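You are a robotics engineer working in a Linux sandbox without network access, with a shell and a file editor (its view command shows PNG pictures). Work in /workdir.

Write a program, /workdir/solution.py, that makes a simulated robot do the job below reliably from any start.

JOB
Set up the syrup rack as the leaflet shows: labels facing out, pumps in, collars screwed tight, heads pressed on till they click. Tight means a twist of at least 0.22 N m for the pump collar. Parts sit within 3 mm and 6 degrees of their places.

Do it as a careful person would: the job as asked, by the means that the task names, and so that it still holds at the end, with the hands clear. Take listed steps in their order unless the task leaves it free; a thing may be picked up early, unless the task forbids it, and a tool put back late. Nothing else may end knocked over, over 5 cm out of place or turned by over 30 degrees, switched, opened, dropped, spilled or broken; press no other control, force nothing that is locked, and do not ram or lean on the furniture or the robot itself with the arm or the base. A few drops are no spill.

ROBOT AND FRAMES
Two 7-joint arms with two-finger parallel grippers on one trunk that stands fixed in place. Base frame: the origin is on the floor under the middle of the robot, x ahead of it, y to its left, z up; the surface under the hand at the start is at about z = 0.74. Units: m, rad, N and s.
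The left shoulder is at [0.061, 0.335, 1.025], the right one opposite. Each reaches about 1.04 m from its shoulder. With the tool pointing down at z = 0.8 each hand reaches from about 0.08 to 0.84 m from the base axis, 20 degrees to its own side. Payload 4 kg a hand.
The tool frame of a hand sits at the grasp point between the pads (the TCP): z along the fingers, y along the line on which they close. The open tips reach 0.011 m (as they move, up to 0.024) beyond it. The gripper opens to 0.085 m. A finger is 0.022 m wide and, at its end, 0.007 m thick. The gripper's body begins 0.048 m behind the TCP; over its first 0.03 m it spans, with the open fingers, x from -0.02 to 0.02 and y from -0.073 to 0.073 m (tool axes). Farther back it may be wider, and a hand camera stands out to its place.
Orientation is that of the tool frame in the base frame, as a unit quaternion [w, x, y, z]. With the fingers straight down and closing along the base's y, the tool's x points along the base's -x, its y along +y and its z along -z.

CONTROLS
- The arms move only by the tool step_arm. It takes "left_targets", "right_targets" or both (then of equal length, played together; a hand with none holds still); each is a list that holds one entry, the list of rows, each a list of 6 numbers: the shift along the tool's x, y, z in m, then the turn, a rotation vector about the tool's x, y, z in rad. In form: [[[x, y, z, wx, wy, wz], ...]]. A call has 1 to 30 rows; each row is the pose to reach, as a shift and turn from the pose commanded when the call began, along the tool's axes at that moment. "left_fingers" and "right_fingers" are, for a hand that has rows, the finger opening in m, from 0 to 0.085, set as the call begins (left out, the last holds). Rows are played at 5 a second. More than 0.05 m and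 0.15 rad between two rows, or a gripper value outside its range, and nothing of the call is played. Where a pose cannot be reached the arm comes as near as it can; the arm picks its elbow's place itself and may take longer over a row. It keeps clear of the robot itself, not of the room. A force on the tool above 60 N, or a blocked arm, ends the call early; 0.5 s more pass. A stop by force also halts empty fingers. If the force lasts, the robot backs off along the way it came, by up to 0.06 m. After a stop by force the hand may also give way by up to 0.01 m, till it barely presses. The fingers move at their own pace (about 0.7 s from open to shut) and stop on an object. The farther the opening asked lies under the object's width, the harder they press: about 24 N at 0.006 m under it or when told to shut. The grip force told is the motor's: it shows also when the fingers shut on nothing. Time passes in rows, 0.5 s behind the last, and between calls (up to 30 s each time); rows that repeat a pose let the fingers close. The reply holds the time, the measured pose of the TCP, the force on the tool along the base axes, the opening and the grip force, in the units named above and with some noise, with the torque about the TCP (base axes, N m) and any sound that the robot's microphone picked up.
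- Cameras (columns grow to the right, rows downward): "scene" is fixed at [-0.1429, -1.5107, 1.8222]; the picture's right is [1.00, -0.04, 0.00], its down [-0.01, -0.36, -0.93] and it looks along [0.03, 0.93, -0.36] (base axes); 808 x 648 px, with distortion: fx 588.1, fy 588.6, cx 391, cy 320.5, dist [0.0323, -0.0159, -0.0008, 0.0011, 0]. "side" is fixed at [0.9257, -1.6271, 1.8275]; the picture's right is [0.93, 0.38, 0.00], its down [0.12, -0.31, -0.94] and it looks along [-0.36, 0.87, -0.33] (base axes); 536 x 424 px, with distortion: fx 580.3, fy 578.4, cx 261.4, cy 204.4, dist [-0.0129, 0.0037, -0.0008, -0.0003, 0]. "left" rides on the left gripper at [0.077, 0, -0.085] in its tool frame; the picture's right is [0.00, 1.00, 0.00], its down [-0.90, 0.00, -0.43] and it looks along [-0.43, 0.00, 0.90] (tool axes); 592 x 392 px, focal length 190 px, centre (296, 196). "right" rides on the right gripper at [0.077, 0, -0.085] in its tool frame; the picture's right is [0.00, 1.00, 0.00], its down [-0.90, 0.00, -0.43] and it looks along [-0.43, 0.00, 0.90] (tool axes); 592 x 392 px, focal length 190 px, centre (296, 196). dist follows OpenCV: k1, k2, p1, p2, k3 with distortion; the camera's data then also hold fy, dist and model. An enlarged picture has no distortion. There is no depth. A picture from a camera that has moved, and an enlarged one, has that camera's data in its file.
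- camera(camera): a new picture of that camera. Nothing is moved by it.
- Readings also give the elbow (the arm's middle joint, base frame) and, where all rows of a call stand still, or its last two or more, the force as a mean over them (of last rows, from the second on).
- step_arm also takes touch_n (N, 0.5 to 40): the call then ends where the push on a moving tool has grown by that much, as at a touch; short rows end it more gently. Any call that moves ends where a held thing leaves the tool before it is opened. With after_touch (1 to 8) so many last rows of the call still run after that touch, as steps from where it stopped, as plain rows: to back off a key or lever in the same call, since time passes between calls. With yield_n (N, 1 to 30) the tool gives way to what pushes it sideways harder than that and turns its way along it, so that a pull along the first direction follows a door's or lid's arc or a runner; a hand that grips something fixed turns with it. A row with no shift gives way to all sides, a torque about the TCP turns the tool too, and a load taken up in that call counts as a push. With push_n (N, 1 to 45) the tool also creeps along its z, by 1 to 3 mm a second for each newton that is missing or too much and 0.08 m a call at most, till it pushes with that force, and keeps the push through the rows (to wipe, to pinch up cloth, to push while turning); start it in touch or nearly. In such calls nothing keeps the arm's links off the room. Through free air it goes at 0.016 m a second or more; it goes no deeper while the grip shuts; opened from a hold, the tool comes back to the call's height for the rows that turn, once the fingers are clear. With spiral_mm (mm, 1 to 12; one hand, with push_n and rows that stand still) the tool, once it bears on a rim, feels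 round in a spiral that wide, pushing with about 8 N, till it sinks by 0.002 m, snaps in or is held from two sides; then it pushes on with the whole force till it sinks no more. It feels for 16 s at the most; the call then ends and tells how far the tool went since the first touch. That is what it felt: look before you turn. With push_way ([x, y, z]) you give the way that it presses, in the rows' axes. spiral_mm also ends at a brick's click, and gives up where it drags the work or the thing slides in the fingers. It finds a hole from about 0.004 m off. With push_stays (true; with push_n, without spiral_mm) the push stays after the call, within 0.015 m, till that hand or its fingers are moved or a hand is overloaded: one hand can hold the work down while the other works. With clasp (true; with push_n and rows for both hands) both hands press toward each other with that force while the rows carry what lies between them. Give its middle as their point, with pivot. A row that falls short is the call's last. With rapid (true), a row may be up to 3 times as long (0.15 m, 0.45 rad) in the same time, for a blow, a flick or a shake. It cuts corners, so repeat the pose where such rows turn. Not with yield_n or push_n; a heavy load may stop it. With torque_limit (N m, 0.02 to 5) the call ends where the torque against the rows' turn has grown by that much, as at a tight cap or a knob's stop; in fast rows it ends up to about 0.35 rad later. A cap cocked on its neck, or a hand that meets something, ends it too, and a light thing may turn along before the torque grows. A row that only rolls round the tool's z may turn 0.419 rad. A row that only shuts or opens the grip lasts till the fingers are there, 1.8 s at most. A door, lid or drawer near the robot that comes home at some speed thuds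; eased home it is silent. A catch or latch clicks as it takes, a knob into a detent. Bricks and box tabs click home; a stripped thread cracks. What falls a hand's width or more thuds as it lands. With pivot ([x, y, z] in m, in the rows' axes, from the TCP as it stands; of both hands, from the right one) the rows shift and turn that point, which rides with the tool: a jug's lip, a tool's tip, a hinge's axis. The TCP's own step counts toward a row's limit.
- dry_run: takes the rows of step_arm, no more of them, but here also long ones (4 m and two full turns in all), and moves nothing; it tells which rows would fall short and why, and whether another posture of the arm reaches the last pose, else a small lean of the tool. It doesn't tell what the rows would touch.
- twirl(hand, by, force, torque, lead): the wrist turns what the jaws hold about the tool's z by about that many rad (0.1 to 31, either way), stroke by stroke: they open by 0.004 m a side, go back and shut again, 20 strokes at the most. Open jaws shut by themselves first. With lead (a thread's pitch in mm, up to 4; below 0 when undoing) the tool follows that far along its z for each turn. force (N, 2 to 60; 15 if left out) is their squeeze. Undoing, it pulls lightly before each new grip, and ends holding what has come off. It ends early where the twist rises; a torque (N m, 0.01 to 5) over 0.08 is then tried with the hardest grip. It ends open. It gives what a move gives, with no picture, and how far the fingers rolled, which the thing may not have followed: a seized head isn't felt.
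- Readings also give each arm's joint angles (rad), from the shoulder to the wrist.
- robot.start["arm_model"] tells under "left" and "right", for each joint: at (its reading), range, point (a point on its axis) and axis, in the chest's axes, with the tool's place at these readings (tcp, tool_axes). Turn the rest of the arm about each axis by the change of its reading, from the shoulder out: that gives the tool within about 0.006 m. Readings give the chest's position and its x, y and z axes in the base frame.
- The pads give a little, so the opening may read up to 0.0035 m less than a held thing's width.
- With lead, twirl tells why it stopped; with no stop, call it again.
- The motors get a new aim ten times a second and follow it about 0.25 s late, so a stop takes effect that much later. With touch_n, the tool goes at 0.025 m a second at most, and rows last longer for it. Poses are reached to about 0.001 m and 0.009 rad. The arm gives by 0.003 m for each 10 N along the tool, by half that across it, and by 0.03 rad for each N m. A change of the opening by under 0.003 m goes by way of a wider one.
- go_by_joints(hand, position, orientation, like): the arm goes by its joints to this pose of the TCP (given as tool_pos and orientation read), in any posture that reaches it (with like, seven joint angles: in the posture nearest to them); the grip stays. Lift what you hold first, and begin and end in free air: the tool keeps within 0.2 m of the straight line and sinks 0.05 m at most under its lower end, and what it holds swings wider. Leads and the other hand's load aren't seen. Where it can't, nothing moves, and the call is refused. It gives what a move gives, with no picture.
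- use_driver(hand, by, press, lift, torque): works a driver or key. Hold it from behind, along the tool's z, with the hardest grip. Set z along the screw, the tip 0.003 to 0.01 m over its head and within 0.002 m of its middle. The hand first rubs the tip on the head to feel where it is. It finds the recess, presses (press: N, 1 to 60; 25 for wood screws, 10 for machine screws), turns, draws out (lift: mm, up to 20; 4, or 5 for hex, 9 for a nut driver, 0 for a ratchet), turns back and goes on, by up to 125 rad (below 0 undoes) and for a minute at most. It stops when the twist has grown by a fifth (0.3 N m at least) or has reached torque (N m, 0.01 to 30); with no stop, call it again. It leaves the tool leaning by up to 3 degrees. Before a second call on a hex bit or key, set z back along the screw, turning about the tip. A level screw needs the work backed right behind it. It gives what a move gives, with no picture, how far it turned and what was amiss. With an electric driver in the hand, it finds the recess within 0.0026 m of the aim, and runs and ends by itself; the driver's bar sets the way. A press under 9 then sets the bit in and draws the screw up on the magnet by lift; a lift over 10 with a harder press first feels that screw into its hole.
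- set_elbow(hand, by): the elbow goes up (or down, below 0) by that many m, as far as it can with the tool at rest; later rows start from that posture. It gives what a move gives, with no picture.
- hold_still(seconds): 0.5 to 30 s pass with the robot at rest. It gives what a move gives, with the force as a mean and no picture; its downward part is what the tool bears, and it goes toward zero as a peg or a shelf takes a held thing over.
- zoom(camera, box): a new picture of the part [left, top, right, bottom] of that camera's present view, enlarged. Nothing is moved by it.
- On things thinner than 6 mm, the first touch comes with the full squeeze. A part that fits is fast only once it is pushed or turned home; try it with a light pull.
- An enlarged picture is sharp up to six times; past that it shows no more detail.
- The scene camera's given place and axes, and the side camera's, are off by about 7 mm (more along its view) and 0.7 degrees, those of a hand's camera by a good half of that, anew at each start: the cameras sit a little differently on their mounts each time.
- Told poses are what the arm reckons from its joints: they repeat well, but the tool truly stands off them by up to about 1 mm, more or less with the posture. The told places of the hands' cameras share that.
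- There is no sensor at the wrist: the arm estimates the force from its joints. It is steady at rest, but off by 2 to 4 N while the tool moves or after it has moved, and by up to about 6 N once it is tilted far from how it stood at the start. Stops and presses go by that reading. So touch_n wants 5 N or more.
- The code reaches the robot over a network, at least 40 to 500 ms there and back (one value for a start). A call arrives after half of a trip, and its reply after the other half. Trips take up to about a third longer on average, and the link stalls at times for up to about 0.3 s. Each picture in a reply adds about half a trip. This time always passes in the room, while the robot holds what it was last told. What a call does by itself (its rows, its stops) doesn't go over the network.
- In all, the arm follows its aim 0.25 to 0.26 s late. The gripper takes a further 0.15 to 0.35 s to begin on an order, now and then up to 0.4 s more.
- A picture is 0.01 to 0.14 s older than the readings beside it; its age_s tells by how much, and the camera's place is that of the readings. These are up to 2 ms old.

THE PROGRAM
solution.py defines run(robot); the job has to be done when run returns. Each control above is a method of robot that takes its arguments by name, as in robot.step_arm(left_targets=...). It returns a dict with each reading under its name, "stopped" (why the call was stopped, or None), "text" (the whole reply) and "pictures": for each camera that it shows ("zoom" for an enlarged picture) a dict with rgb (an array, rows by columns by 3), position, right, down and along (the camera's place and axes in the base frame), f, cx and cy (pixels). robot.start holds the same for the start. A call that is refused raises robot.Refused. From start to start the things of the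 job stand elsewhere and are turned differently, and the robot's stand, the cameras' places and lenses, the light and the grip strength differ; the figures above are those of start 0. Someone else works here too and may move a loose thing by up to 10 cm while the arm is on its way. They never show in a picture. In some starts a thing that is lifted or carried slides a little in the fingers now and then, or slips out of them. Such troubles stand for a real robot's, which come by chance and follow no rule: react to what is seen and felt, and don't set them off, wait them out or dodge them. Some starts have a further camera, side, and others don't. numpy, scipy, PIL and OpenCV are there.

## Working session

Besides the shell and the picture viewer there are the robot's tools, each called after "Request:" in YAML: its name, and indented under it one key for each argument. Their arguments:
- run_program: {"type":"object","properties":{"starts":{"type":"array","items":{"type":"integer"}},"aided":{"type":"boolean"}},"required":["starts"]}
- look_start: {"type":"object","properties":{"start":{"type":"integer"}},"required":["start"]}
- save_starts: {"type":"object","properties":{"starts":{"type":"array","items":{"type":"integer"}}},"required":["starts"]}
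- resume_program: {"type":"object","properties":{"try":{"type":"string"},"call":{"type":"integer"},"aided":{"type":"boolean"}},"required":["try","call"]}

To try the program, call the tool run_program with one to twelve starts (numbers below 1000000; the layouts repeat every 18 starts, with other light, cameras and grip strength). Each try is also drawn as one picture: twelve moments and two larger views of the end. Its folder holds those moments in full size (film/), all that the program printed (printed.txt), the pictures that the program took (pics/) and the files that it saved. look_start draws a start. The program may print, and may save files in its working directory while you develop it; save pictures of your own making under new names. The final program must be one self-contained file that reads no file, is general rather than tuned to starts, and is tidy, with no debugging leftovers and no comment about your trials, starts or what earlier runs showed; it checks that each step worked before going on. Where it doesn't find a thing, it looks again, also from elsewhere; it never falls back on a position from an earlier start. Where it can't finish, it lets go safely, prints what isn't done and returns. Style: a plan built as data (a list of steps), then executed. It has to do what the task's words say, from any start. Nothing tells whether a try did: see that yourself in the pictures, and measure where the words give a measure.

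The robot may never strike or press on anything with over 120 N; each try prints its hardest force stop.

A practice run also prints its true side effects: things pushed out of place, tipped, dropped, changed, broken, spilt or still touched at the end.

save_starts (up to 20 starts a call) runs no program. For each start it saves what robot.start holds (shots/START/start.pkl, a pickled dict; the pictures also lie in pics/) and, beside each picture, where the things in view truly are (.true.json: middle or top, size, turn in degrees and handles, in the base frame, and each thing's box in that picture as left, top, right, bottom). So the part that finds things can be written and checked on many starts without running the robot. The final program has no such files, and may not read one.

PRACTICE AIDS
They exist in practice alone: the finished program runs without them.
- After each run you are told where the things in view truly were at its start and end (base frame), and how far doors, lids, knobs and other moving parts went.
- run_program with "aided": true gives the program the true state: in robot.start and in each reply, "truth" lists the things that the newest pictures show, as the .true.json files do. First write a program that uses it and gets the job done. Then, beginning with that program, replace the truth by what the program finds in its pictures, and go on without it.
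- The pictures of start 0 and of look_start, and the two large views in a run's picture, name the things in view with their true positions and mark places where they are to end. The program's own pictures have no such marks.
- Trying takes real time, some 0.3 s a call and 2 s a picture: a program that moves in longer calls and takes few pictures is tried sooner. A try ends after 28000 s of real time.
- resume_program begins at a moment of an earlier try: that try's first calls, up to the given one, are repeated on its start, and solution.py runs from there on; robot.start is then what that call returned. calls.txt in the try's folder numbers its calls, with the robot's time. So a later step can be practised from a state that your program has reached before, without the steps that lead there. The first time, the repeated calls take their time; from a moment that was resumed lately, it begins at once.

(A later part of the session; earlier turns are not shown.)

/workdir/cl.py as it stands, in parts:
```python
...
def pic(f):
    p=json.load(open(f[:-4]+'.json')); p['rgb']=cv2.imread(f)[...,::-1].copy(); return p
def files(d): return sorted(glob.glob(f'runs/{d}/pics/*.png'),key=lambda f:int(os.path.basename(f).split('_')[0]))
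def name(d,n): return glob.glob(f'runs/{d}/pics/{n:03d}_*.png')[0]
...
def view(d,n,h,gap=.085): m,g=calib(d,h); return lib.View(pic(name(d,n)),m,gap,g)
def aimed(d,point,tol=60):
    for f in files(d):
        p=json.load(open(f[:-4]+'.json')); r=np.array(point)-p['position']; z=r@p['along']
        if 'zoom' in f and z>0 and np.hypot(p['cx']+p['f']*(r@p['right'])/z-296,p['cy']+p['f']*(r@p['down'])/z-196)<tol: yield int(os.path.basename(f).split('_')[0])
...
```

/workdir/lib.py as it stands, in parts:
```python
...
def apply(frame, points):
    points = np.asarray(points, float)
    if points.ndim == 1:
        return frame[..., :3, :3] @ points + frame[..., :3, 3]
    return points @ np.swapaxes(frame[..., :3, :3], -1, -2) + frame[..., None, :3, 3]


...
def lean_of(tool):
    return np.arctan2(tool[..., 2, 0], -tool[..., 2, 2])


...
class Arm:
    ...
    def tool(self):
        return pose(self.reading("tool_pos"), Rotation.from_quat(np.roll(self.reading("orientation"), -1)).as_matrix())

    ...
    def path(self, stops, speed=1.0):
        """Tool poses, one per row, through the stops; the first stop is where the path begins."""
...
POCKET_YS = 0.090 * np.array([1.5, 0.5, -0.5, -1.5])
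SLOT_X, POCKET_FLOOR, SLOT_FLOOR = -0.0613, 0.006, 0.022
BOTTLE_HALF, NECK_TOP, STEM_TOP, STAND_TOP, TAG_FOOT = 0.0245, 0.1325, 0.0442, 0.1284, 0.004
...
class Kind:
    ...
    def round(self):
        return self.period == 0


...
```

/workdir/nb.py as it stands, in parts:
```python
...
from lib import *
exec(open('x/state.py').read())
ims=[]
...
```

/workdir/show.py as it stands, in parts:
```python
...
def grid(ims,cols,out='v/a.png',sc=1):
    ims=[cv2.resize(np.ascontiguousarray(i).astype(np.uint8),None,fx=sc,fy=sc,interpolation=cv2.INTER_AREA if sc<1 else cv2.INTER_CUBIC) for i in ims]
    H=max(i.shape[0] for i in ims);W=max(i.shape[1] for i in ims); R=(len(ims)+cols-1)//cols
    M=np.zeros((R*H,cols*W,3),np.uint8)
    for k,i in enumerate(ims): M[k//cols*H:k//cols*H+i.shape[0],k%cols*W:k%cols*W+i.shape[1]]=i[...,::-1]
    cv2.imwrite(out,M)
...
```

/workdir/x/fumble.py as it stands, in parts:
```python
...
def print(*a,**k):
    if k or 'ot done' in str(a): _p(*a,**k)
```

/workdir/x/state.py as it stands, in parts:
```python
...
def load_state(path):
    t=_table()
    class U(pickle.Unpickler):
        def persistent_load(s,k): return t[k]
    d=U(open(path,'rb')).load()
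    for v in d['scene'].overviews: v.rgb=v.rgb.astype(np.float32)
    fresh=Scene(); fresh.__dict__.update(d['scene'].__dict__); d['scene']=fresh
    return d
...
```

Request:
run_program:
  starts: [192,193,194,195,196,197,198,199,200,201,202,203]

```text
start 192: the program ran to its end; ended at 1072 s after 642 calls; force stops 0; side effects: none; picture: runs/031_start192/film.png
truly, at the start (base frame, m): caramel bottle middle [0.537, 0.279, 0.806], turned 66.0 degrees; pump stem middle [0.61, -0.215, 0.83], turned -90.0 degrees; caramel tag middle [0.485, 0.041, 0.763], turned -90.0 degrees; banana bottle middle [0.703, 0.329, 0.806], turned -137.0 degrees; pump stem middle [0.61, -0.275, 0.83], turned -90.0 degrees; banana tag middle [0.485, 0.197, 0.763], turned -90.0 degrees; cherry bottle middle [0.486, 0.401, 0.806], turned -153.0 degrees; pump stem middle [0.68, -0.215, 0.83], turned -90.0 degrees; cherry tag middle [0.485, -0.037, 0.763], turned -90.0 degrees; mint bottle middle [0.717, 0.465, 0.806], turned -150.0 degrees; pump stem middle [0.68, -0.275, 0.83], turned -90.0 degrees; mint tag middle [0.485, 0.119, 0.763], turned -90.0 degrees; pump collar middle [0.33, 0.233, 0.749], turned -4.0 degrees; pump head middle [0.429, -0.147, 0.752], turned -60.0 degrees; pump collar middle [0.555, -0.131, 0.749], turned 70.0 degrees; pump head middle [0.525, -0.263, 0.752], turned -116.0 degrees
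truly, at the end (base frame, m): caramel bottle middle [0.708, 0.185, 0.812], turned -91.0 degrees; pump stem middle [0.708, 0.186, 0.841], turned -92.0 degrees; caramel tag middle [0.648, 0.185, 0.781], turned -90.0 degrees; banana bottle middle [0.708, 0.095, 0.812], turned -91.0 degrees; pump stem middle [0.707, 0.004, 0.841], turned -92.0 degrees; banana tag middle [0.648, 0.095, 0.781], turned -90.0 degrees; cherry bottle middle [0.708, 0.005, 0.812], turned -90.0 degrees; pump stem middle [0.707, 0.095, 0.841], turned -84.0 degrees; cherry tag middle [0.648, 0.005, 0.781], turned -90.0 degrees; mint bottle middle [0.708, -0.085, 0.812], turned -91.0 degrees; pump stem middle [0.708, -0.085, 0.841], turned -94.0 degrees; mint tag middle [0.648, -0.085, 0.781], turned -90.0 degrees; pump collar middle [0.708, -0.085, 0.875], turned -49.0 degrees; pump head middle [0.693, 0.095, 0.925], turned -90.0 degrees; pump collar middle [0.708, 0.185, 0.875], turned 45.0 degrees; pump head middle [0.694, 0.186, 0.925], turned -90.0 degrees
The rack is set up.

start 193: the program ran to its end; ended at 1174 s after 723 calls; force stops 0; side effects: none; picture: runs/031_start193/film.png
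truly, at the start (base frame, m): caramel bottle middle [0.514, 0.304, 0.806], turned 74.0 degrees; pump stem middle [0.66, -0.265, 0.83], turned -90.0 degrees; caramel tag middle [0.535, -0.009, 0.763], turned -90.0 degrees; banana bottle middle [0.709, 0.329, 0.806], turned 70.0 degrees; pump stem middle [0.66, -0.325, 0.83], turned -90.0 degrees; banana tag middle [0.535, 0.147, 0.763], turned -90.0 degrees; cherry bottle middle [0.522, 0.433, 0.806], turned 154.0 degrees; pump stem middle [0.73, -0.265, 0.83], turned -90.0 degrees; cherry tag middle [0.535, -0.087, 0.763], turned -90.0 degrees; mint bottle middle [0.611, 0.234, 0.806], turned 81.0 degrees; pump stem middle [0.73, -0.325, 0.83], turned -90.0 degrees; mint tag middle [0.535, 0.069, 0.763], turned -90.0 degrees; pump collar middle [0.619, 0.056, 0.749], turned 167.0 degrees; pump head middle [0.609, -0.03, 0.752], turned 21.0 degrees; pump collar middle [0.842, 0.266, 0.749], turned -40.0 degrees; pump head middle [0.452, -0.075, 0.752], turned -23.0 degrees
truly, at the end (base frame, m): caramel bottle middle [0.758, 0.135, 0.812], turned -90.0 degrees; pump stem middle [0.758, 0.135, 0.841], turned -91.0 degrees; caramel tag middle [0.698, 0.136, 0.781], turned -90.0 degrees; banana bottle middle [0.758, 0.045, 0.812], turned -90.0 degrees; pump stem middle [0.758, -0.134, 0.841], turned -95.0 degrees; banana tag middle [0.698, 0.046, 0.781], turned -90.0 degrees; cherry bottle middle [0.758, -0.045, 0.812], turned -90.0 degrees; pump stem middle [0.759, -0.044, 0.841], turned -89.0 degrees; cherry tag middle [0.698, -0.044, 0.781], turned -90.0 degrees; mint bottle middle [0.758, -0.135, 0.812], turned -90.0 degrees; pump stem middle [0.758, 0.044, 0.841], turned -93.0 degrees; mint tag middle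 [0.698, -0.134, 0.781], turned -90.0 degrees; pump collar middle [0.758, -0.135, 0.875], turned 144.0 degrees; pump head middle [0.744, -0.134, 0.925], turned -90.0 degrees; pump collar middle [0.758, 0.135, 0.875], turned -64.0 degrees; pump head middle [0.744, -0.044, 0.925], turned -90.0 degrees
bottle of the cherry syrup: the bottle slipped out of the fingers
The rack is set up.

start 194: the program ran to its end; ended at 1132 s after 648 calls; force stops 0; side effects: sy bottle2 on the floor; picture: runs/031_start194/film.png
truly, at the start (base frame, m): caramel bottle middle [0.636, 0.383, 0.806], turned -128.0 degrees; pump stem middle [0.66, -0.215, 0.83], turned -90.0 degrees; caramel tag middle [0.535, 0.041, 0.763], turned -90.0 degrees; banana bottle middle [0.598, 0.199, 0.806], turned 121.0 degrees; pump stem middle [0.66, -0.275, 0.83], turned -90.0 degrees; banana tag middle [0.535, 0.197, 0.763], turned -90.0 degrees; cherry bottle middle [0.77, 0.542, 0.806], turned -120.0 degrees; pump stem middle [0.73, -0.215, 0.83], turned -90.0 degrees; cherry tag middle [0.535, -0.037, 0.763], turned -90.0 degrees; mint bottle middle [0.629, 0.108, 0.806], turned -42.0 degrees; pump stem middle [0.73, -0.275, 0.83], turned -90.0 degrees; mint tag middle [0.535, 0.119, 0.763], turned -90.0 degrees; pump collar middle [0.879, 0.33, 0.749], turned -161.0 degrees; pump head middle [0.6, -0.251, 0.752], turned -5.0 degrees; pump collar middle [0.429, 0.099, 0.749], turned 105.0 degrees; pump head middle [0.611, 0.013, 0.752], turned -121.0 degrees
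truly, at the end (base frame, m): caramel bottle middle [0.758, 0.184, 0.812], turned -90.0 degrees; pump stem middle [0.758, -0.085, 0.841], turned -86.0 degrees; caramel tag middle [0.698, 0.185, 0.781], turned 90.0 degrees; banana bottle middle [0.758, 0.095, 0.812], turned -90.0 degrees; pump stem middle [0.66, -0.275, 0.83], turned -90.0 degrees; banana tag middle [0.698, 0.095, 0.781], turned -90.0 degrees; cherry bottle middle [0.659, 0.939, 0.025], turned -62.0 degrees; pump stem middle [0.759, 0.095, 0.841], turned -83.0 degrees; cherry tag middle [0.698, 0.005, 0.781], turned -90.0 degrees; mint bottle middle [0.758, -0.086, 0.812], turned -90.0 degrees; pump stem middle [0.759, 0.184, 0.841], turned -84.0 degrees; mint tag middle [0.698, -0.085, 0.781], turned -90.0 degrees; pump collar middle [0.758, 0.184, 0.875], turned -178.0 degrees; pump head middle [0.6, -0.251, 0.752], turned -5.0 degrees; pump collar middle [0.758, -0.086, 0.875], turned 28.0 degrees; pump head middle [0.745, 0.184, 0.925], turned -90.0 degrees
bottle of the cherry syrup: the bottle slipped straight down
bottle of the cherry syrup: the bottle is not where it was seen
tag of the caramel syrup: the tag slipped out of the fingers
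Not done: bottle of the cherry syrup, stem of the cherry syrup, collar of the cherry syrup, head of the cherry syrup

start 195: the program ran to its end; ended at 1191 s after 650 calls; force stops 0; side effects: none; picture: runs/031_start195/film.png
truly, at the start (base frame, m): caramel bottle middle [0.674, 0.333, 0.806], turned 87.0 degrees; pump stem middle [0.61, -0.215, 0.83], turned -90.0 degrees; caramel tag middle [0.485, 0.041, 0.763], turned -90.0 degrees; banana bottle middle [0.58, 0.376, 0.806], turned -29.0 degrees; pump stem middle [0.61, -0.275, 0.83], turned -90.0 degrees; banana tag middle [0.485, 0.197, 0.763], turned -90.0 degrees; cherry bottle middle [0.578, 0.473, 0.806], turned 2.0 degrees; pump stem middle [0.68, -0.215, 0.83], turned -90.0 degrees; cherry tag middle [0.485, -0.037, 0.763], turned -90.0 degrees; mint bottle middle [0.461, 0.458, 0.806], turned -78.0 degrees; pump stem middle [0.68, -0.275, 0.83], turned -90.0 degrees; mint tag middle [0.485, 0.119, 0.763], turned -90.0 degrees; pump collar middle [0.56, 0.166, 0.749], turned 79.0 degrees; pump head middle [0.554, -0.168, 0.752], turned 158.0 degrees; pump collar middle [0.353, 0.205, 0.749], turned 95.0 degrees; pump head middle [0.484, -0.143, 0.752], turned 150.0 degrees
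truly, at the end (base frame, m): caramel bottle middle [0.708, 0.186, 0.812], turned -90.0 degrees; pump stem middle [0.708, 0.186, 0.841], turned -91.0 degrees; caramel tag middle [0.648, 0.186, 0.781], turned -90.0 degrees; banana bottle middle [0.708, 0.096, 0.812], turned -90.0 degrees; pump stem middle [0.708, 0.006, 0.841], turned -91.0 degrees; banana tag middle [0.648, 0.096, 0.781], turned -90.0 degrees; cherry bottle middle [0.708, 0.006, 0.812], turned -90.0 degrees; pump stem middle [0.707, 0.097, 0.841], turned -91.0 degrees; cherry tag middle [0.648, 0.006, 0.781], turned -90.0 degrees; mint bottle middle [0.708, -0.085, 0.812], turned -90.0 degrees; pump stem middle [0.708, -0.085, 0.841], turned -91.0 degrees; mint tag middle [0.648, -0.084, 0.781], turned -90.0 degrees; pump collar middle [0.708, 0.096, 0.875], turned 76.0 degrees; pump head middle [0.694, 0.186, 0.925], turned -90.0 degrees; pump collar middle [0.708, -0.085, 0.875], turned 59.0 degrees; pump head middle [0.693, 0.005, 0.925], turned -89.0 degrees
tag of the caramel syrup: right hand out of reach, approached as far as the arm can
The rack is set up.

start 196: the program ran to its end; ended at 1478 s after 735 calls; force stops 0; side effects: none; picture: runs/031_start196/film.png
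truly, at the start (base frame, m): caramel bottle middle [0.456, 0.118, 0.806], turned 114.0 degrees; pump stem middle [0.66, -0.265, 0.83], turned -90.0 degrees; caramel tag middle [0.535, -0.009, 0.763], turned -90.0 degrees; banana bottle middle [0.44, 0.226, 0.806], turned 49.0 degrees; pump stem middle [0.66, -0.325, 0.83], turned -90.0 degrees; banana tag middle [0.535, 0.147, 0.763], turned -90.0 degrees; cherry bottle middle [0.675, 0.35, 0.806], turned 36.0 degrees; pump stem middle [0.73, -0.265, 0.83], turned -90.0 degrees; cherry tag middle [0.535, -0.087, 0.763], turned -90.0 degrees; mint bottle middle [0.846, 0.47, 0.806], turned -80.0 degrees; pump stem middle [0.73, -0.325, 0.83], turned -90.0 degrees; mint tag middle [0.535, 0.069, 0.763], turned -90.0 degrees; pump collar middle [0.701, 0.269, 0.749], turned -24.0 degrees; pump head middle [0.592, 0.218, 0.752], turned 11.0 degrees; pump collar middle [0.616, -0.043, 0.749], turned 128.0 degrees; pump head middle [0.464, -0.164, 0.752], turned 20.0 degrees
truly, at the end (base frame, m): caramel bottle middle [0.758, 0.135, 0.812], turned -90.0 degrees; pump stem middle [0.758, 0.135, 0.841], turned -91.0 degrees; caramel tag middle [0.698, 0.135, 0.781], turned -90.0 degrees; banana bottle middle [0.758, 0.045, 0.812], turned -91.0 degrees; pump stem middle [0.758, -0.135, 0.841], turned -92.0 degrees; banana tag middle [0.698, 0.045, 0.781], turned -90.0 degrees; cherry bottle middle [0.758, -0.045, 0.812], turned -91.0 degrees; pump stem middle [0.758, -0.045, 0.841], turned -92.0 degrees; cherry tag middle [0.698, -0.045, 0.781], turned -90.0 degrees; mint bottle middle [0.758, -0.135, 0.812], turned -90.0 degrees; pump stem middle [0.758, 0.045, 0.841], turned -93.0 degrees; mint tag middle [0.698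, -0.134, 0.781], turned -90.0 degrees; pump collar middle [0.758, 0.045, 0.875], turned -43.0 degrees; pump head middle [0.744, 0.045, 0.925], turned -90.0 degrees; pump collar middle [0.758, 0.135, 0.875], turned 109.0 degrees; pump head middle [0.744, -0.045, 0.925], turned -90.0 degrees
bottle of the cherry syrup: the bottle slipped out of the fingers
head of the caramel syrup: the head is not where it was seen
head of the caramel syrup: the head slipped out of the fingers
head of the mint syrup: the head is not where it was seen
The rack is set up.

start 197: the program ran to its end; ended at 1219 s after 633 calls; force stops 0; side effects: none; picture: runs/031_start197/film.png
truly, at the start (base frame, m): caramel bottle middle [0.64, 0.303, 0.806], turned -46.0 degrees; pump stem middle [0.61, -0.215, 0.83], turned -90.0 degrees; caramel tag middle [0.485, 0.041, 0.763], turned -90.0 degrees; banana bottle middle [0.386, 0.405, 0.806], turned -18.0 degrees; pump stem middle [0.61, -0.275, 0.83], turned -90.0 degrees; banana tag middle [0.485, 0.197, 0.763], turned -90.0 degrees; cherry bottle middle [0.805, 0.383, 0.806], turned -167.0 degrees; pump stem middle [0.68, -0.215, 0.83], turned -90.0 degrees; cherry tag middle [0.485, -0.037, 0.763], turned -90.0 degrees; mint bottle middle [0.483, 0.461, 0.806], turned -76.0 degrees; pump stem middle [0.68, -0.275, 0.83], turned -90.0 degrees; mint tag middle [0.485, 0.119, 0.763], turned -90.0 degrees; pump collar middle [0.566, 0.204, 0.749], turned -116.0 degrees; pump head middle [0.494, -0.353, 0.752], turned -91.0 degrees; pump collar middle [0.402, -0.028, 0.749], turned -104.0 degrees; pump head middle [0.56, -0.051, 0.752], turned 13.0 degrees
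truly, at the end (base frame, m): caramel bottle middle [0.708, 0.186, 0.812], turned -91.0 degrees; pump stem middle [0.708, 0.186, 0.841], turned -92.0 degrees; caramel tag middle [0.648, 0.186, 0.781], turned -90.0 degrees; banana bottle middle [0.708, 0.096, 0.812], turned -91.0 degrees; pump stem middle [0.708, 0.005, 0.841], turned -94.0 degrees; banana tag middle [0.648, 0.096, 0.781], turned -90.0 degrees; cherry bottle middle [0.708, 0.005, 0.812], turned -91.0 degrees; pump stem middle [0.708, 0.096, 0.841], turned -83.0 degrees; cherry tag middle [0.648, 0.006, 0.781], turned -90.0 degrees; mint bottle middle [0.709, -0.084, 0.812], turned -90.0 degrees; pump stem middle [0.708, -0.085, 0.841], turned -92.0 degrees; mint tag middle [0.648, -0.084, 0.781], turned -90.0 degrees; pump collar middle [0.708, 0.096, 0.875], turned -149.0 degrees; pump head middle [0.694, 0.096, 0.925], turned -90.0 degrees; pump collar middle [0.709, -0.084, 0.875], turned -105.0 degrees; pump head middle [0.694, -0.085, 0.925], turned -90.0 degrees
head of the caramel syrup: the head slipped out of the fingers
tag of the caramel syrup: the tag is askew
The rack is set up.

start 198: the program ran to its end; ended at 976 s after 662 calls; force stops 0; side effects: none; picture: runs/031_start198/film.png
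truly, at the start (base frame, m): caramel bottle middle [0.712, 0.585, 0.806], turned -175.0 degrees; pump stem middle [0.66, -0.115, 0.83], turned -90.0 degrees; caramel tag middle [0.535, 0.141, 0.763], turned -90.0 degrees; banana bottle middle [0.858, 0.468, 0.806], turned 149.0 degrees; pump stem middle [0.66, -0.175, 0.83], turned -90.0 degrees; banana tag middle [0.535, 0.297, 0.763], turned -90.0 degrees; cherry bottle middle [0.398, 0.319, 0.806], turned -97.0 degrees; pump stem middle [0.73, -0.115, 0.83], turned -90.0 degrees; cherry tag middle [0.535, 0.063, 0.763], turned -90.0 degrees; mint bottle middle [0.488, 0.455, 0.806], turned 166.0 degrees; pump stem middle [0.73, -0.175, 0.83], turned -90.0 degrees; mint tag middle [0.535, 0.219, 0.763], turned -90.0 degrees; pump collar middle [0.837, 0.39, 0.749], turned -109.0 degrees; pump head middle [0.652, 0.389, 0.752], turned 173.0 degrees; pump collar middle [0.714, 0.484, 0.749], turned 175.0 degrees; pump head middle [0.588, 0.281, 0.752], turned -160.0 degrees
truly, at the end (base frame, m): caramel bottle middle [0.758, 0.285, 0.812], turned -90.0 degrees; pump stem middle [0.759, 0.104, 0.841], turned -91.0 degrees; caramel tag middle [0.698, 0.285, 0.781], turned -90.0 degrees; banana bottle middle [0.758, 0.195, 0.812], turned -90.0 degrees; pump stem middle [0.758, 0.015, 0.841], turned -77.0 degrees; banana tag middle [0.698, 0.196, 0.781], turned -90.0 degrees; cherry bottle middle [0.758, 0.105, 0.812], turned -90.0 degrees; pump stem middle [0.758, 0.284, 0.841], turned -94.0 degrees; cherry tag middle [0.698, 0.105, 0.781], turned -90.0 degrees; mint bottle middle [0.758, 0.015, 0.812], turned -91.0 degrees; pump stem middle [0.759, 0.194, 0.841], turned -91.0 degrees; mint tag middle [0.698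, 0.015, 0.781], turned -90.0 degrees; pump collar middle [0.758, 0.285, 0.875], turned -127.0 degrees; pump head middle [0.744, 0.104, 0.925], turned -91.0 degrees; pump collar middle [0.758, 0.195, 0.875], turned 161.0 degrees; pump head middle [0.744, 0.015, 0.925], turned -90.0 degrees
The rack is set up.

start 199: the program ran to its end; ended at 1104 s after 645 calls; force stops 0; side effects: none; picture: runs/031_start199/film.png
truly, at the start (base frame, m): caramel bottle middle [0.698, 0.345, 0.806], turned 13.0 degrees; pump stem middle [0.66, -0.215, 0.83], turned -90.0 degrees; caramel tag middle [0.535, 0.041, 0.763], turned -90.0 degrees; banana bottle middle [0.553, 0.454, 0.806], turned -39.0 degrees; pump stem middle [0.66, -0.275, 0.83], turned -90.0 degrees; banana tag middle [0.535, 0.197, 0.763], turned -90.0 degrees; cherry bottle middle [0.695, 0.442, 0.806], turned -47.0 degrees; pump stem middle [0.73, -0.215, 0.83], turned -90.0 degrees; cherry tag middle [0.535, -0.037, 0.763], turned -90.0 degrees; mint bottle middle [0.444, 0.083, 0.806], turned -165.0 degrees; pump stem middle [0.73, -0.275, 0.83], turned -90.0 degrees; mint tag middle [0.535, 0.119, 0.763], turned -90.0 degrees; pump collar middle [0.58, 0.28, 0.749], turned 102.0 degrees; pump head middle [0.598, 0.149, 0.752], turned -179.0 degrees; pump collar middle [0.592, -0.092, 0.749], turned 173.0 degrees; pump head middle [0.843, -0.291, 0.752], turned 154.0 degrees
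truly, at the end (base frame, m): caramel bottle middle [0.758, 0.185, 0.812], turned -91.0 degrees; pump stem middle [0.759, 0.185, 0.841], turned -91.0 degrees; caramel tag middle [0.698, 0.185, 0.781], turned -90.0 degrees; banana bottle middle [0.758, 0.095, 0.812], turned -91.0 degrees; pump stem middle [0.757, 0.005, 0.841], turned -90.0 degrees; banana tag middle [0.698, 0.096, 0.781], turned -90.0 degrees; cherry bottle middle [0.758, 0.005, 0.812], turned -90.0 degrees; pump stem middle [0.759, 0.095, 0.841], turned -81.0 degrees; cherry tag middle [0.698, 0.005, 0.781], turned -90.0 degrees; mint bottle middle [0.758, -0.085, 0.812], turned -92.0 degrees; pump stem middle [0.758, -0.084, 0.841], turned -93.0 degrees; mint tag middle [0.698, -0.084, 0.781], turned -90.0 degrees; pump collar middle [0.758, 0.005, 0.875], turned 74.0 degrees; pump head middle [0.743, 0.005, 0.925], turned -90.0 degrees; pump collar middle [0.758, 0.095, 0.875], turned 155.0 degrees; pump head middle [0.744, 0.185, 0.925], turned -90.0 degrees
head of the mint syrup: the head is askew
The rack is set up.

start 200: the program ran to its end; ended at 968 s after 648 calls; force stops 0; side effects: none; picture: runs/031_start200/film.png
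truly, at the start (base frame, m): caramel bottle middle [0.401, 0.189, 0.806], turned -82.0 degrees; pump stem middle [0.61, -0.265, 0.83], turned -90.0 degrees; caramel tag middle [0.485, -0.009, 0.763], turned -90.0 degrees; banana bottle middle [0.743, 0.46, 0.806], turned -10.0 degrees; pump stem middle [0.61, -0.325, 0.83], turned -90.0 degrees; banana tag middle [0.485, 0.147, 0.763], turned -90.0 degrees; cherry bottle middle [0.829, 0.316, 0.806], turned 94.0 degrees; pump stem middle [0.68, -0.265, 0.83], turned -90.0 degrees; cherry tag middle [0.485, -0.087, 0.763], turned -90.0 degrees; mint bottle middle [0.385, 0.33, 0.806], turned -18.0 degrees; pump stem middle [0.68, -0.325, 0.83], turned -90.0 degrees; mint tag middle [0.485, 0.069, 0.763], turned -90.0 degrees; pump collar middle [0.714, 0.322, 0.749], turned -171.0 degrees; pump head middle [0.587, -0.032, 0.752], turned 147.0 degrees; pump collar middle [0.552, 0.163, 0.749], turned 119.0 degrees; pump head middle [0.554, -0.115, 0.752], turned -33.0 degrees
truly, at the end (base frame, m): caramel bottle middle [0.708, 0.135, 0.812], turned -91.0 degrees; pump stem middle [0.707, -0.045, 0.841], turned -74.0 degrees; caramel tag middle [0.648, 0.135, 0.781], turned -90.0 degrees; banana bottle middle [0.708, 0.045, 0.812], turned -90.0 degrees; pump stem middle [0.708, -0.135, 0.841], turned -94.0 degrees; banana tag middle [0.648, 0.045, 0.781], turned -90.0 degrees; cherry bottle middle [0.708, -0.045, 0.812], turned -90.0 degrees; pump stem middle [0.709, 0.135, 0.841], turned -82.0 degrees; cherry tag middle [0.648, -0.044, 0.781], turned -90.0 degrees; mint bottle middle [0.708, -0.135, 0.812], turned -90.0 degrees; pump stem middle [0.709, 0.045, 0.841], turned -90.0 degrees; mint tag middle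 [0.648, -0.134, 0.781], turned -90.0 degrees; pump collar middle [0.708, 0.135, 0.875], turned 167.0 degrees; pump head middle [0.693, -0.045, 0.925], turned -90.0 degrees; pump collar middle [0.708, 0.045, 0.875], turned 99.0 degrees; pump head middle [0.694, 0.045, 0.925], turned -90.0 degrees
The rack is set up.

start 201: the program ran to its end; ended at 1080 s after 654 calls; force stops 0; side effects: none; picture: runs/031_start201/film.png
truly, at the start (base frame, m): caramel bottle middle [0.598, 0.271, 0.806], turned -148.0 degrees; pump stem middle [0.66, -0.215, 0.83], turned -90.0 degrees; caramel tag middle [0.535, 0.041, 0.763], turned -90.0 degrees; banana bottle middle [0.954, 0.352, 0.806], turned -61.0 degrees; pump stem middle [0.66, -0.275, 0.83], turned -90.0 degrees; banana tag middle [0.535, 0.197, 0.763], turned -90.0 degrees; cherry bottle middle [0.717, 0.461, 0.806], turned 126.0 degrees; pump stem middle [0.73, -0.215, 0.83], turned -90.0 degrees; cherry tag middle [0.535, -0.037, 0.763], turned -90.0 degrees; mint bottle middle [0.649, 0.162, 0.806], turned -111.0 degrees; pump stem middle [0.73, -0.275, 0.83], turned -90.0 degrees; mint tag middle [0.535, 0.119, 0.763], turned -90.0 degrees; pump collar middle [0.747, 0.307, 0.749], turned 130.0 degrees; pump head middle [0.566, -0.284, 0.752], turned 81.0 degrees; pump collar middle [0.586, 0.384, 0.749], turned 126.0 degrees; pump head middle [0.445, 0.002, 0.752], turned 176.0 degrees
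truly, at the end (base frame, m): caramel bottle middle [0.758, 0.185, 0.812], turned -90.0 degrees; pump stem middle [0.758, 0.184, 0.841], turned -91.0 degrees; caramel tag middle [0.698, 0.185, 0.781], turned -90.0 degrees; banana bottle middle [0.758, 0.095, 0.812], turned -91.0 degrees; pump stem middle [0.758, 0.006, 0.841], turned -88.0 degrees; banana tag middle [0.698, 0.095, 0.781], turned -90.0 degrees; cherry bottle middle [0.758, 0.006, 0.812], turned -90.0 degrees; pump stem middle [0.758, 0.095, 0.841], turned -82.0 degrees; cherry tag middle [0.698, 0.005, 0.781], turned -90.0 degrees; mint bottle middle [0.758, -0.085, 0.812], turned -90.0 degrees; pump stem middle [0.758, -0.085, 0.841], turned -96.0 degrees; mint tag middle [0.698, -0.085, 0.781], turned -90.0 degrees; pump collar middle [0.758, 0.185, 0.875], turned 110.0 degrees; pump head middle [0.744, -0.085, 0.925], turned -90.0 degrees; pump collar middle [0.758, 0.006, 0.875], turned 76.0 degrees; pump head middle [0.744, 0.006, 0.925], turned -90.0 degrees
head of the mint syrup: the head is in too tight a spot
The rack is set up.

start 202: the program ran to its end; ended at 1033 s after 625 calls; force stops 0; side effects: none; picture: runs/031_start202/film.png
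truly, at the start (base frame, m): caramel bottle middle [0.726, 0.345, 0.806], turned 62.0 degrees; pump stem middle [0.66, -0.265, 0.83], turned -90.0 degrees; caramel tag middle [0.535, -0.009, 0.763], turned -90.0 degrees; banana bottle middle [0.818, 0.26, 0.806], turned -85.0 degrees; pump stem middle [0.66, -0.325, 0.83], turned -90.0 degrees; banana tag middle [0.535, 0.147, 0.763], turned -90.0 degrees; cherry bottle middle [0.496, 0.314, 0.806], turned 156.0 degrees; pump stem middle [0.73, -0.265, 0.83], turned -90.0 degrees; cherry tag middle [0.535, -0.087, 0.763], turned -90.0 degrees; mint bottle middle [0.466, 0.226, 0.806], turned 102.0 degrees; pump stem middle [0.73, -0.325, 0.83], turned -90.0 degrees; mint tag middle [0.535, 0.069, 0.763], turned -90.0 degrees; pump collar middle [0.605, 0.003, 0.749], turned 0.0 degrees; pump head middle [0.626, -0.138, 0.752], turned 78.0 degrees; pump collar middle [0.475, -0.052, 0.749], turned -165.0 degrees; pump head middle [0.582, -0.208, 0.752], turned -76.0 degrees
truly, at the end (base frame, m): caramel bottle middle [0.758, 0.135, 0.812], turned -90.0 degrees; pump stem middle [0.758, 0.134, 0.841], turned -82.0 degrees; caramel tag middle [0.698, 0.135, 0.781], turned -90.0 degrees; banana bottle middle [0.758, 0.045, 0.812], turned -90.0 degrees; pump stem middle [0.757, -0.135, 0.841], turned -92.0 degrees; banana tag middle [0.698, 0.045, 0.781], turned -90.0 degrees; cherry bottle middle [0.758, -0.044, 0.812], turned -90.0 degrees; pump stem middle [0.758, -0.044, 0.841], turned -95.0 degrees; cherry tag middle [0.698, -0.045, 0.781], turned -90.0 degrees; mint bottle middle [0.758, -0.135, 0.812], turned -91.0 degrees; pump stem middle [0.758, 0.045, 0.841], turned -95.0 degrees; mint tag middle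 [0.698, -0.135, 0.781], turned -90.0 degrees; pump collar middle [0.758, 0.135, 0.875], turned -20.0 degrees; pump head middle [0.743, -0.044, 0.925], turned -90.0 degrees; pump collar middle [0.758, -0.044, 0.875], turned -176.0 degrees; pump head middle [0.744, 0.134, 0.925], turned -90.0 degrees
The rack is set up.

start 203: the program ran to its end; ended at 987 s after 617 calls; force stops 0; side effects: none; picture: runs/031_start203/film.png
truly, at the start (base frame, m): caramel bottle middle [0.683, 0.403, 0.806], turned 43.0 degrees; pump stem middle [0.61, -0.215, 0.83], turned -90.0 degrees; caramel tag middle [0.485, 0.041, 0.763], turned -90.0 degrees; banana bottle middle [0.462, 0.46, 0.806], turned -47.0 degrees; pump stem middle [0.61, -0.275, 0.83], turned -90.0 degrees; banana tag middle [0.485, 0.197, 0.763], turned -90.0 degrees; cherry bottle middle [0.508, 0.36, 0.806], turned 27.0 degrees; pump stem middle [0.68, -0.215, 0.83], turned -90.0 degrees; cherry tag middle [0.485, -0.037, 0.763], turned -90.0 degrees; mint bottle middle [0.754, 0.314, 0.806], turned -25.0 degrees; pump stem middle [0.68, -0.275, 0.83], turned -90.0 degrees; mint tag middle [0.485, 0.119, 0.763], turned -90.0 degrees; pump collar middle [0.409, 0.187, 0.749], turned 81.0 degrees; pump head middle [0.564, 0.025, 0.752], turned 178.0 degrees; pump collar middle [0.537, 0.12, 0.749], turned -157.0 degrees; pump head middle [0.427, 0.117, 0.752], turned -7.0 degrees
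truly, at the end (base frame, m): caramel bottle middle [0.708, 0.185, 0.812], turned -90.0 degrees; pump stem middle [0.707, 0.185, 0.841], turned -90.0 degrees; caramel tag middle [0.648, 0.185, 0.781], turned -90.0 degrees; banana bottle middle [0.708, 0.095, 0.812], turned -91.0 degrees; pump stem middle [0.708, 0.006, 0.841], turned -93.0 degrees; banana tag middle [0.648, 0.096, 0.781], turned -90.0 degrees; cherry bottle middle [0.708, 0.005, 0.812], turned -90.0 degrees; pump stem middle [0.707, 0.095, 0.841], turned -80.0 degrees; cherry tag middle [0.648, 0.006, 0.781], turned -90.0 degrees; mint bottle middle [0.708, -0.085, 0.812], turned -91.0 degrees; pump stem middle [0.708, -0.084, 0.841], turned -93.0 degrees; mint tag middle [0.648, -0.085, 0.781], turned -90.0 degrees; pump collar middle [0.708, 0.005, 0.875], turned 13.0 degrees; pump head middle [0.693, 0.185, 0.925], turned -90.0 degrees; pump collar middle [0.708, -0.085, 0.875], turned -176.0 degrees; pump head middle [0.693, 0.095, 0.925], turned -90.0 degrees
head of the banana syrup: the head is askew
The rack is set up.
```

```bash
cd /workdir; python3 - <<'E'
import cl
d='031_start194'
ns=list(cl.aimed(d,[0.77,0.542,0.85],70)); print(ns)
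import json,os,numpy as np
from lib import *
for f in cl.files(d):
    n=int(os.path.basename(f).split('_')[0])
    if ns[-3]-8<=n<=ns[-1]+10:
        v=cl.view(d,n,'left'); print(n,os.path.basename(f),v.tool[:3,3].round(3),np.degrees(lean_of(v.tool)).round())
E
sed -n 70,112p runs/031_start194/calls.txt | tr '\n' ';'
```

```text
[35, 100, 105, 109]
96 096_zoom.png [0.633 0.091 0.938] 24.0
97 097_zoom.png [0.633 0.091 0.937] 24.0
100 100_zoom.png [0.768 0.545 0.935] 30.0
101 101_left.png [0.768 0.545 0.934] 30.0
105 105_zoom.png [0.764 0.544 0.881] 30.0
109 109_zoom.png [0.764 0.541 0.937] 30.0
111 111_left.png [0.68  0.54  1.081] 28.0
115 115_right.png [ 0.429 -0.09   1.079] 28.0
118 118_right.png [ 0.788 -0.241  1.08 ] 28.0
70 85.9 s step_arm;71 92.7 s step_arm;72 94.0 s step_arm;73 94.2 s zoom;74 94.6 s zoom;75 96.5 s step_arm;76 97.6 s step_arm;77 100.0 s step_arm;78 101.8 s step_arm;79 103.1 s step_arm;80 104.6 s step_arm;81 104.8 s zoom;82 105.2 s zoom;83 108.6 s step_arm;84 108.8 s zoom;85 109.2 s camera;86 110.5 s step_arm;87 112.4 s step_arm;88 113.9 s step_arm;89 114.1 s zoom;90 116.9 s step_arm;91 119.2 s step_arm;92 119.4 s zoom;93 121.5 s step_arm;94 121.7 s camera;95 124.3 s step_arm;96 127.5 s step_arm;97 127.7 s camera;98 130.9 s step_arm;99 131.1 s camera;100 133.5 s step_arm;101 133.7 s camera;102 136.7 s step_arm;103 140.2 s step_arm;104 140.4 s camera;105 143.3 s step_arm;106 143.6 s camera;107 146.4 s step_arm;108 146.6 s camera;109 150.0 s step_arm;110 150.2 s camera;111 153.7 s step_arm;112 157.5 s step_arm;
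```

View /workdir/runs/031_start194/film.png

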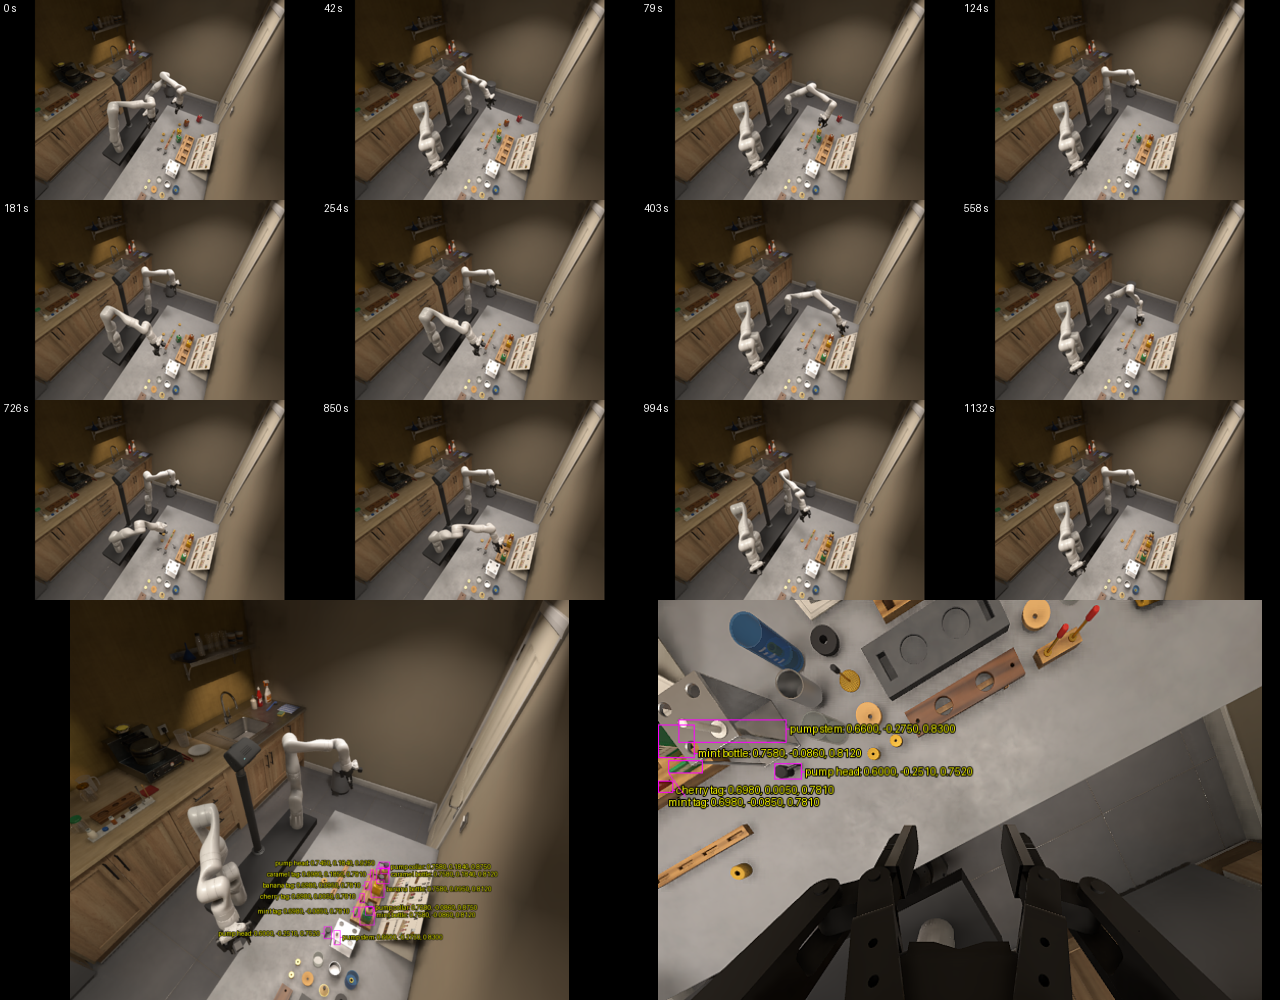

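```bash
cd /workdir; python3 cl.py 031_start194 2 1.0 101 105 109 111; cat src/10_arm.py | sed -n 60,191p
```

```text
                tool, points, axes = self.chain(joints)
                jacobian = np.concatenate([np.cross(axes, tool[:, None, :3, 3] - points), axes], -1)
                error = np.c_[goal[:, :3, 3] - tool[:, :3, 3],
                              np.cross(tool[:, :3, :3], goal[:, :3, :3], axis=1).sum(-1) / 2]
                normal = np.swapaxes(jacobian, 1, 2) @ jacobian + 1e-5 * np.eye(6)
                step = (jacobian @ np.linalg.solve(normal, error[..., None]))[..., 0]
                joints = joints + share * np.clip(step, -1, 1)
            kept &= abs(step).max(1) < 0.06
            kept &= ((joints > self.limits[:, 0] + 0.06) & (joints < self.limits[:, 1] - 0.06)).all(1)
            track.append(joints)
        return np.stack(track, 1), kept

    def wrist(self, tools):
        return tools[..., :3, 3] - WRIST_TO_TCP * tools[..., :3, 2] - self.shoulder

    def coordinates(self, tool):
        """Place, lean and heading of a tool pose. Paths that are straight in these keep a load upright."""
        back = -tool[:3, 2]
        swing = unit(np.cross(UP, back)) * np.arccos(np.clip(back[2], -1, 1))
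        flat = turn(-swing) @ tool[:3, 0]
        wrist = self.wrist(tool)
        bearing = np.arctan2(wrist[1], wrist[0])
        heading = bearing + wrap(np.arctan2(flat[1], flat[0]) - bearing)
        return np.r_[tool[:3, 3], turn(-UP * heading) @ swing, heading]

    def path(self, stops, speed=1.0):
        """Tool poses, one per row, through the stops; the first stop is where the path begins."""
        rows = []
        for first, last in zip(stops, stops[1:]):
            a, b = self.coordinates(first), self.coordinates(last)
            angle = np.hypot(length(b[3:6] - a[3:6]), b[6] - a[6]) + abs(np.cross(a[3:6], b[3:6])[2]) / 2
            count = int(np.ceil(max(length(b[:3] - a[:3]) / ROW_SHIFT, angle / ROW_TURN, 0.01) / speed))
            way = a + (b - a) * np.linspace(0, 1, count + 1)[1:, None]
            rows.append(pose(way[:, :3], turn(way[:, 6:] * UP) @ turn(way[:, 3:6]) @ leaning(0.0, 0.0)))
        return np.concatenate(rows)

    def play(self, poses, fingers=None, **options):
        """Plays tool poses, one per row; returns why the move ended early, or None."""
        rig = self.rig
        for begin in range(0, len(poses), 30):
            part, call = np.asarray(poses[begin:begin + 30]), dict(options)
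            rows = inverse(self.aim) @ part
            call[self.name + "_targets"] = [np.c_[rows[:, :3, 3], turn_of(rows[:, :3, :3])].tolist()]
            if begin == 0 and fingers is not None:
                call[self.name + "_fingers"] = float(np.clip(fingers, 0, OPEN))
            try:
                rig.reply = rig.robot.step_arm(**call)
            except rig.robot.Refused as refusal:
                return str(refusal)
            rig.sounds.append(str(rig.reply.get("heard", "")))
            stop = rig.reply["stopped"] or next((key for key in rig.reply if "out of reach" in key), None)
            miss, given = inverse(part[-1]) @ self.tool, 1.0 if stop or "push_n" in options else 0.25
            self.aim = part[-1] @ pose(given * miss[:3, 3], turn(given * turn_of(miss[:3, :3])))
            if stop:
                return stop
        return None

    def go(self, *stops, speed=1.0, rest=0, **options):
        rows = self.path([self.aim, *stops], speed)
        return self.play(list(rows) + [rows[-1]] * rest, **options)

    def exact(self, goal):
        """The aim that brings the measured tool pose to the goal."""
        return goal @ inverse(self.tool) @ self.aim

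    def settle(self, goal):
        """Brings the measured tool pose closely to a goal nearby."""
        for _ in range(3):
            stop = self.go(self.exact(goal), speed=0.4, rest=1)
            miss = inverse(goal) @ self.tool
            if stop or length(miss[:3, 3]) < 0.0006 and length(turn_of(miss[:3, :3])) < 0.007:
                break
        return stop

    def feel_down(self, goal, touch, beyond=0.0, up=UP):
        """Goes straight down to the goal's height, or until the tool bears; tells how far above the goal it ends."""
        for _ in range(4):
            height = self.tool[2, 3]
            self.go(shifted(self.aim, up / up[2] * (goal[2, 3] - beyond - height)), speed=0.15, touch_n=touch)
            if not goal[2, 3] + 0.0025 < self.tool[2, 3] < height - 0.002:
                break
        return self.tool[2, 3] - goal[2, 3]

    def press_down(self, force, shift=0.0):
        """Presses down with that force, and keeps it up along a shift."""
        rows = [self.aim] * 7 + list(self.path([self.aim, shifted(self.aim, shift)], 0.07))
        return self.play(rows, push_n=force, push_way=(-self.aim[2, :3]).tolist())

    def set_fingers(self, gap):
        return self.play([self.aim], gap)

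    def go_by_joints(self, goal):
        """Goes to a pose in the posture with the elbow up; tells whether that could be done."""
        quaternion = np.roll(Rotation.from_matrix(goal[:3, :3]).as_quat(), 1)
        try:
            self.rig.reply = self.rig.robot.go_by_joints(hand=self.name, position=goal[:3, 3].tolist(),
                                                         orientation=quaternion.tolist(), like=ELBOW_UP)
        except self.rig.robot.Refused:
            return False
        self.aim = self.tool
        return length(self.aim[:3, 3] - goal[:3, 3]) < 0.01

    def picture(self):
        return self.rig.robot.camera(camera=self.name)["pictures"][self.name]

    def look(self, point=None, span=None):
        """The hand camera's whole view, or the part that reaches as far as the span around a point."""
        if point is None:
            return View(self.picture(), self.mount, self.gap, self.gains)
        whole = self.rig.robot.start["pictures"][self.name]
        full = np.array(np.shape(whole["rgb"])[1::-1])
        local = apply(inverse(self.tool @ CAMERA @ mounted(self.mount)), point)
        scale = whole["f"] / max(local[2], 0.02)
        size = (full * np.clip(2 * span * scale / full[1], 0.18, 0.9)).astype(int)
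        corner = np.clip((full - size) / 2 + scale * local[:2], 0, full - size).astype(int)
        reply = self.rig.robot.zoom(camera=self.name, box=np.r_[corner, corner + size].tolist())
        return View(reply["pictures"]["zoom"], self.mount, self.gap, self.gains)


class Rig:
    """The robot's two arms and its newest readings."""

    def __init__(self, robot):
        self.robot, self.reply, self.sounds = robot, robot.start, []
        self.arms = [Arm(self, "left"), Arm(self, "right")]

    @property
    def clock(self):
        return self.reply["clock"]

    def other(self, arm):
        return self.arms[1 - self.arms.index(arm)]
```

View /workdir/v/a.png

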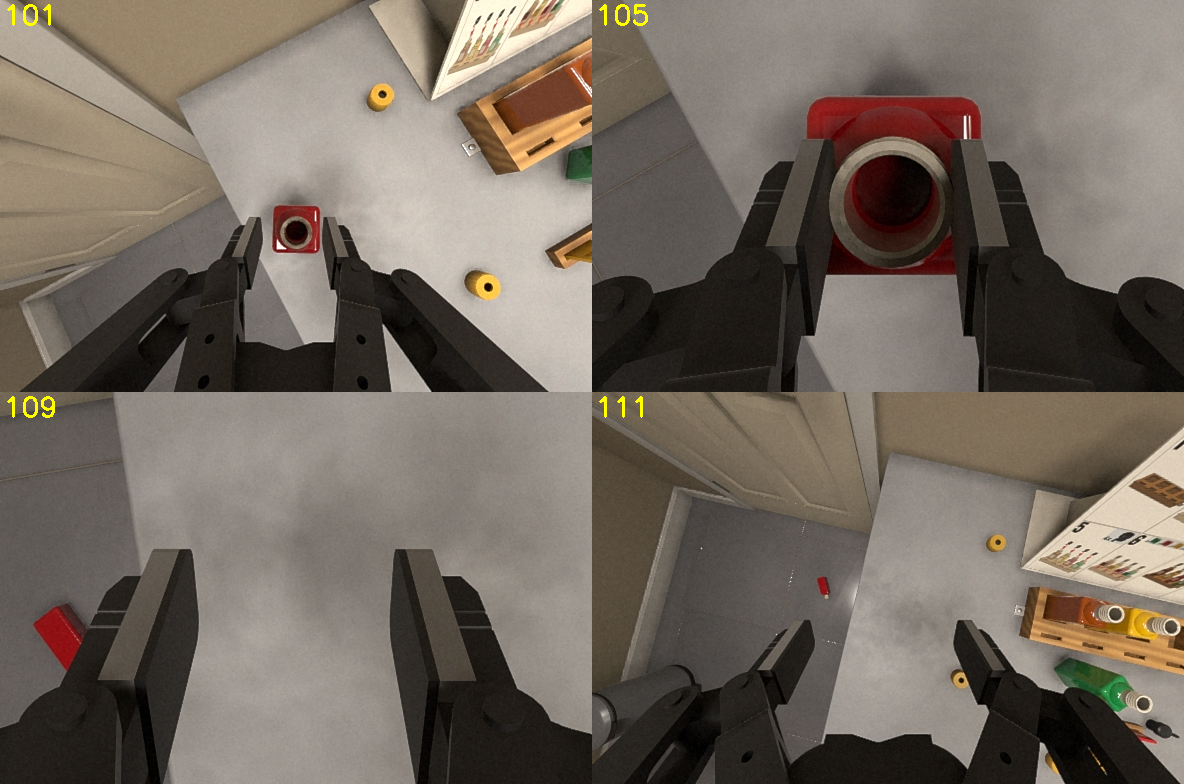

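```bash
cd /workdir; cat > endv.py <<'E'
import cl,lib,numpy as np,cv2,show,glob,os,sys
from lib import *
exec(open('x/state.py').read())
ims=[]
for D in sorted(glob.glob(f'runs/{sys.argv[1]}_*')):
    d=os.path.basename(D); s=int(d.split('start')[1]); rack=load_state(f'st/{s%18:02d}.pkl')['scene'].fixtures['rack'].frame
    row=[]
    for y in POCKET_YS:
        p=apply(rack,[0,y,POCKET_FLOOR+NECK_TOP+STEM_TOP-.01+.017]); ns=[n for n in cl.aimed(d,p,30)]
        im=cl.pic(cl.name(d,ns[-1]))['rgb'][60:392,170:422].copy() if ns else np.zeros((332,252,3),np.uint8)
        row.append(im)
    im=np.concatenate(row,1); cv2.putText(im,str(s),(3,30),0,1.1,(255,0,255),3); ims.append(np.pad(im,((0,8),(0,16),(0,0))))
show.grid(ims,3,sc=.55)
E
python3 endv.py 031
```

```text
(no output)
```

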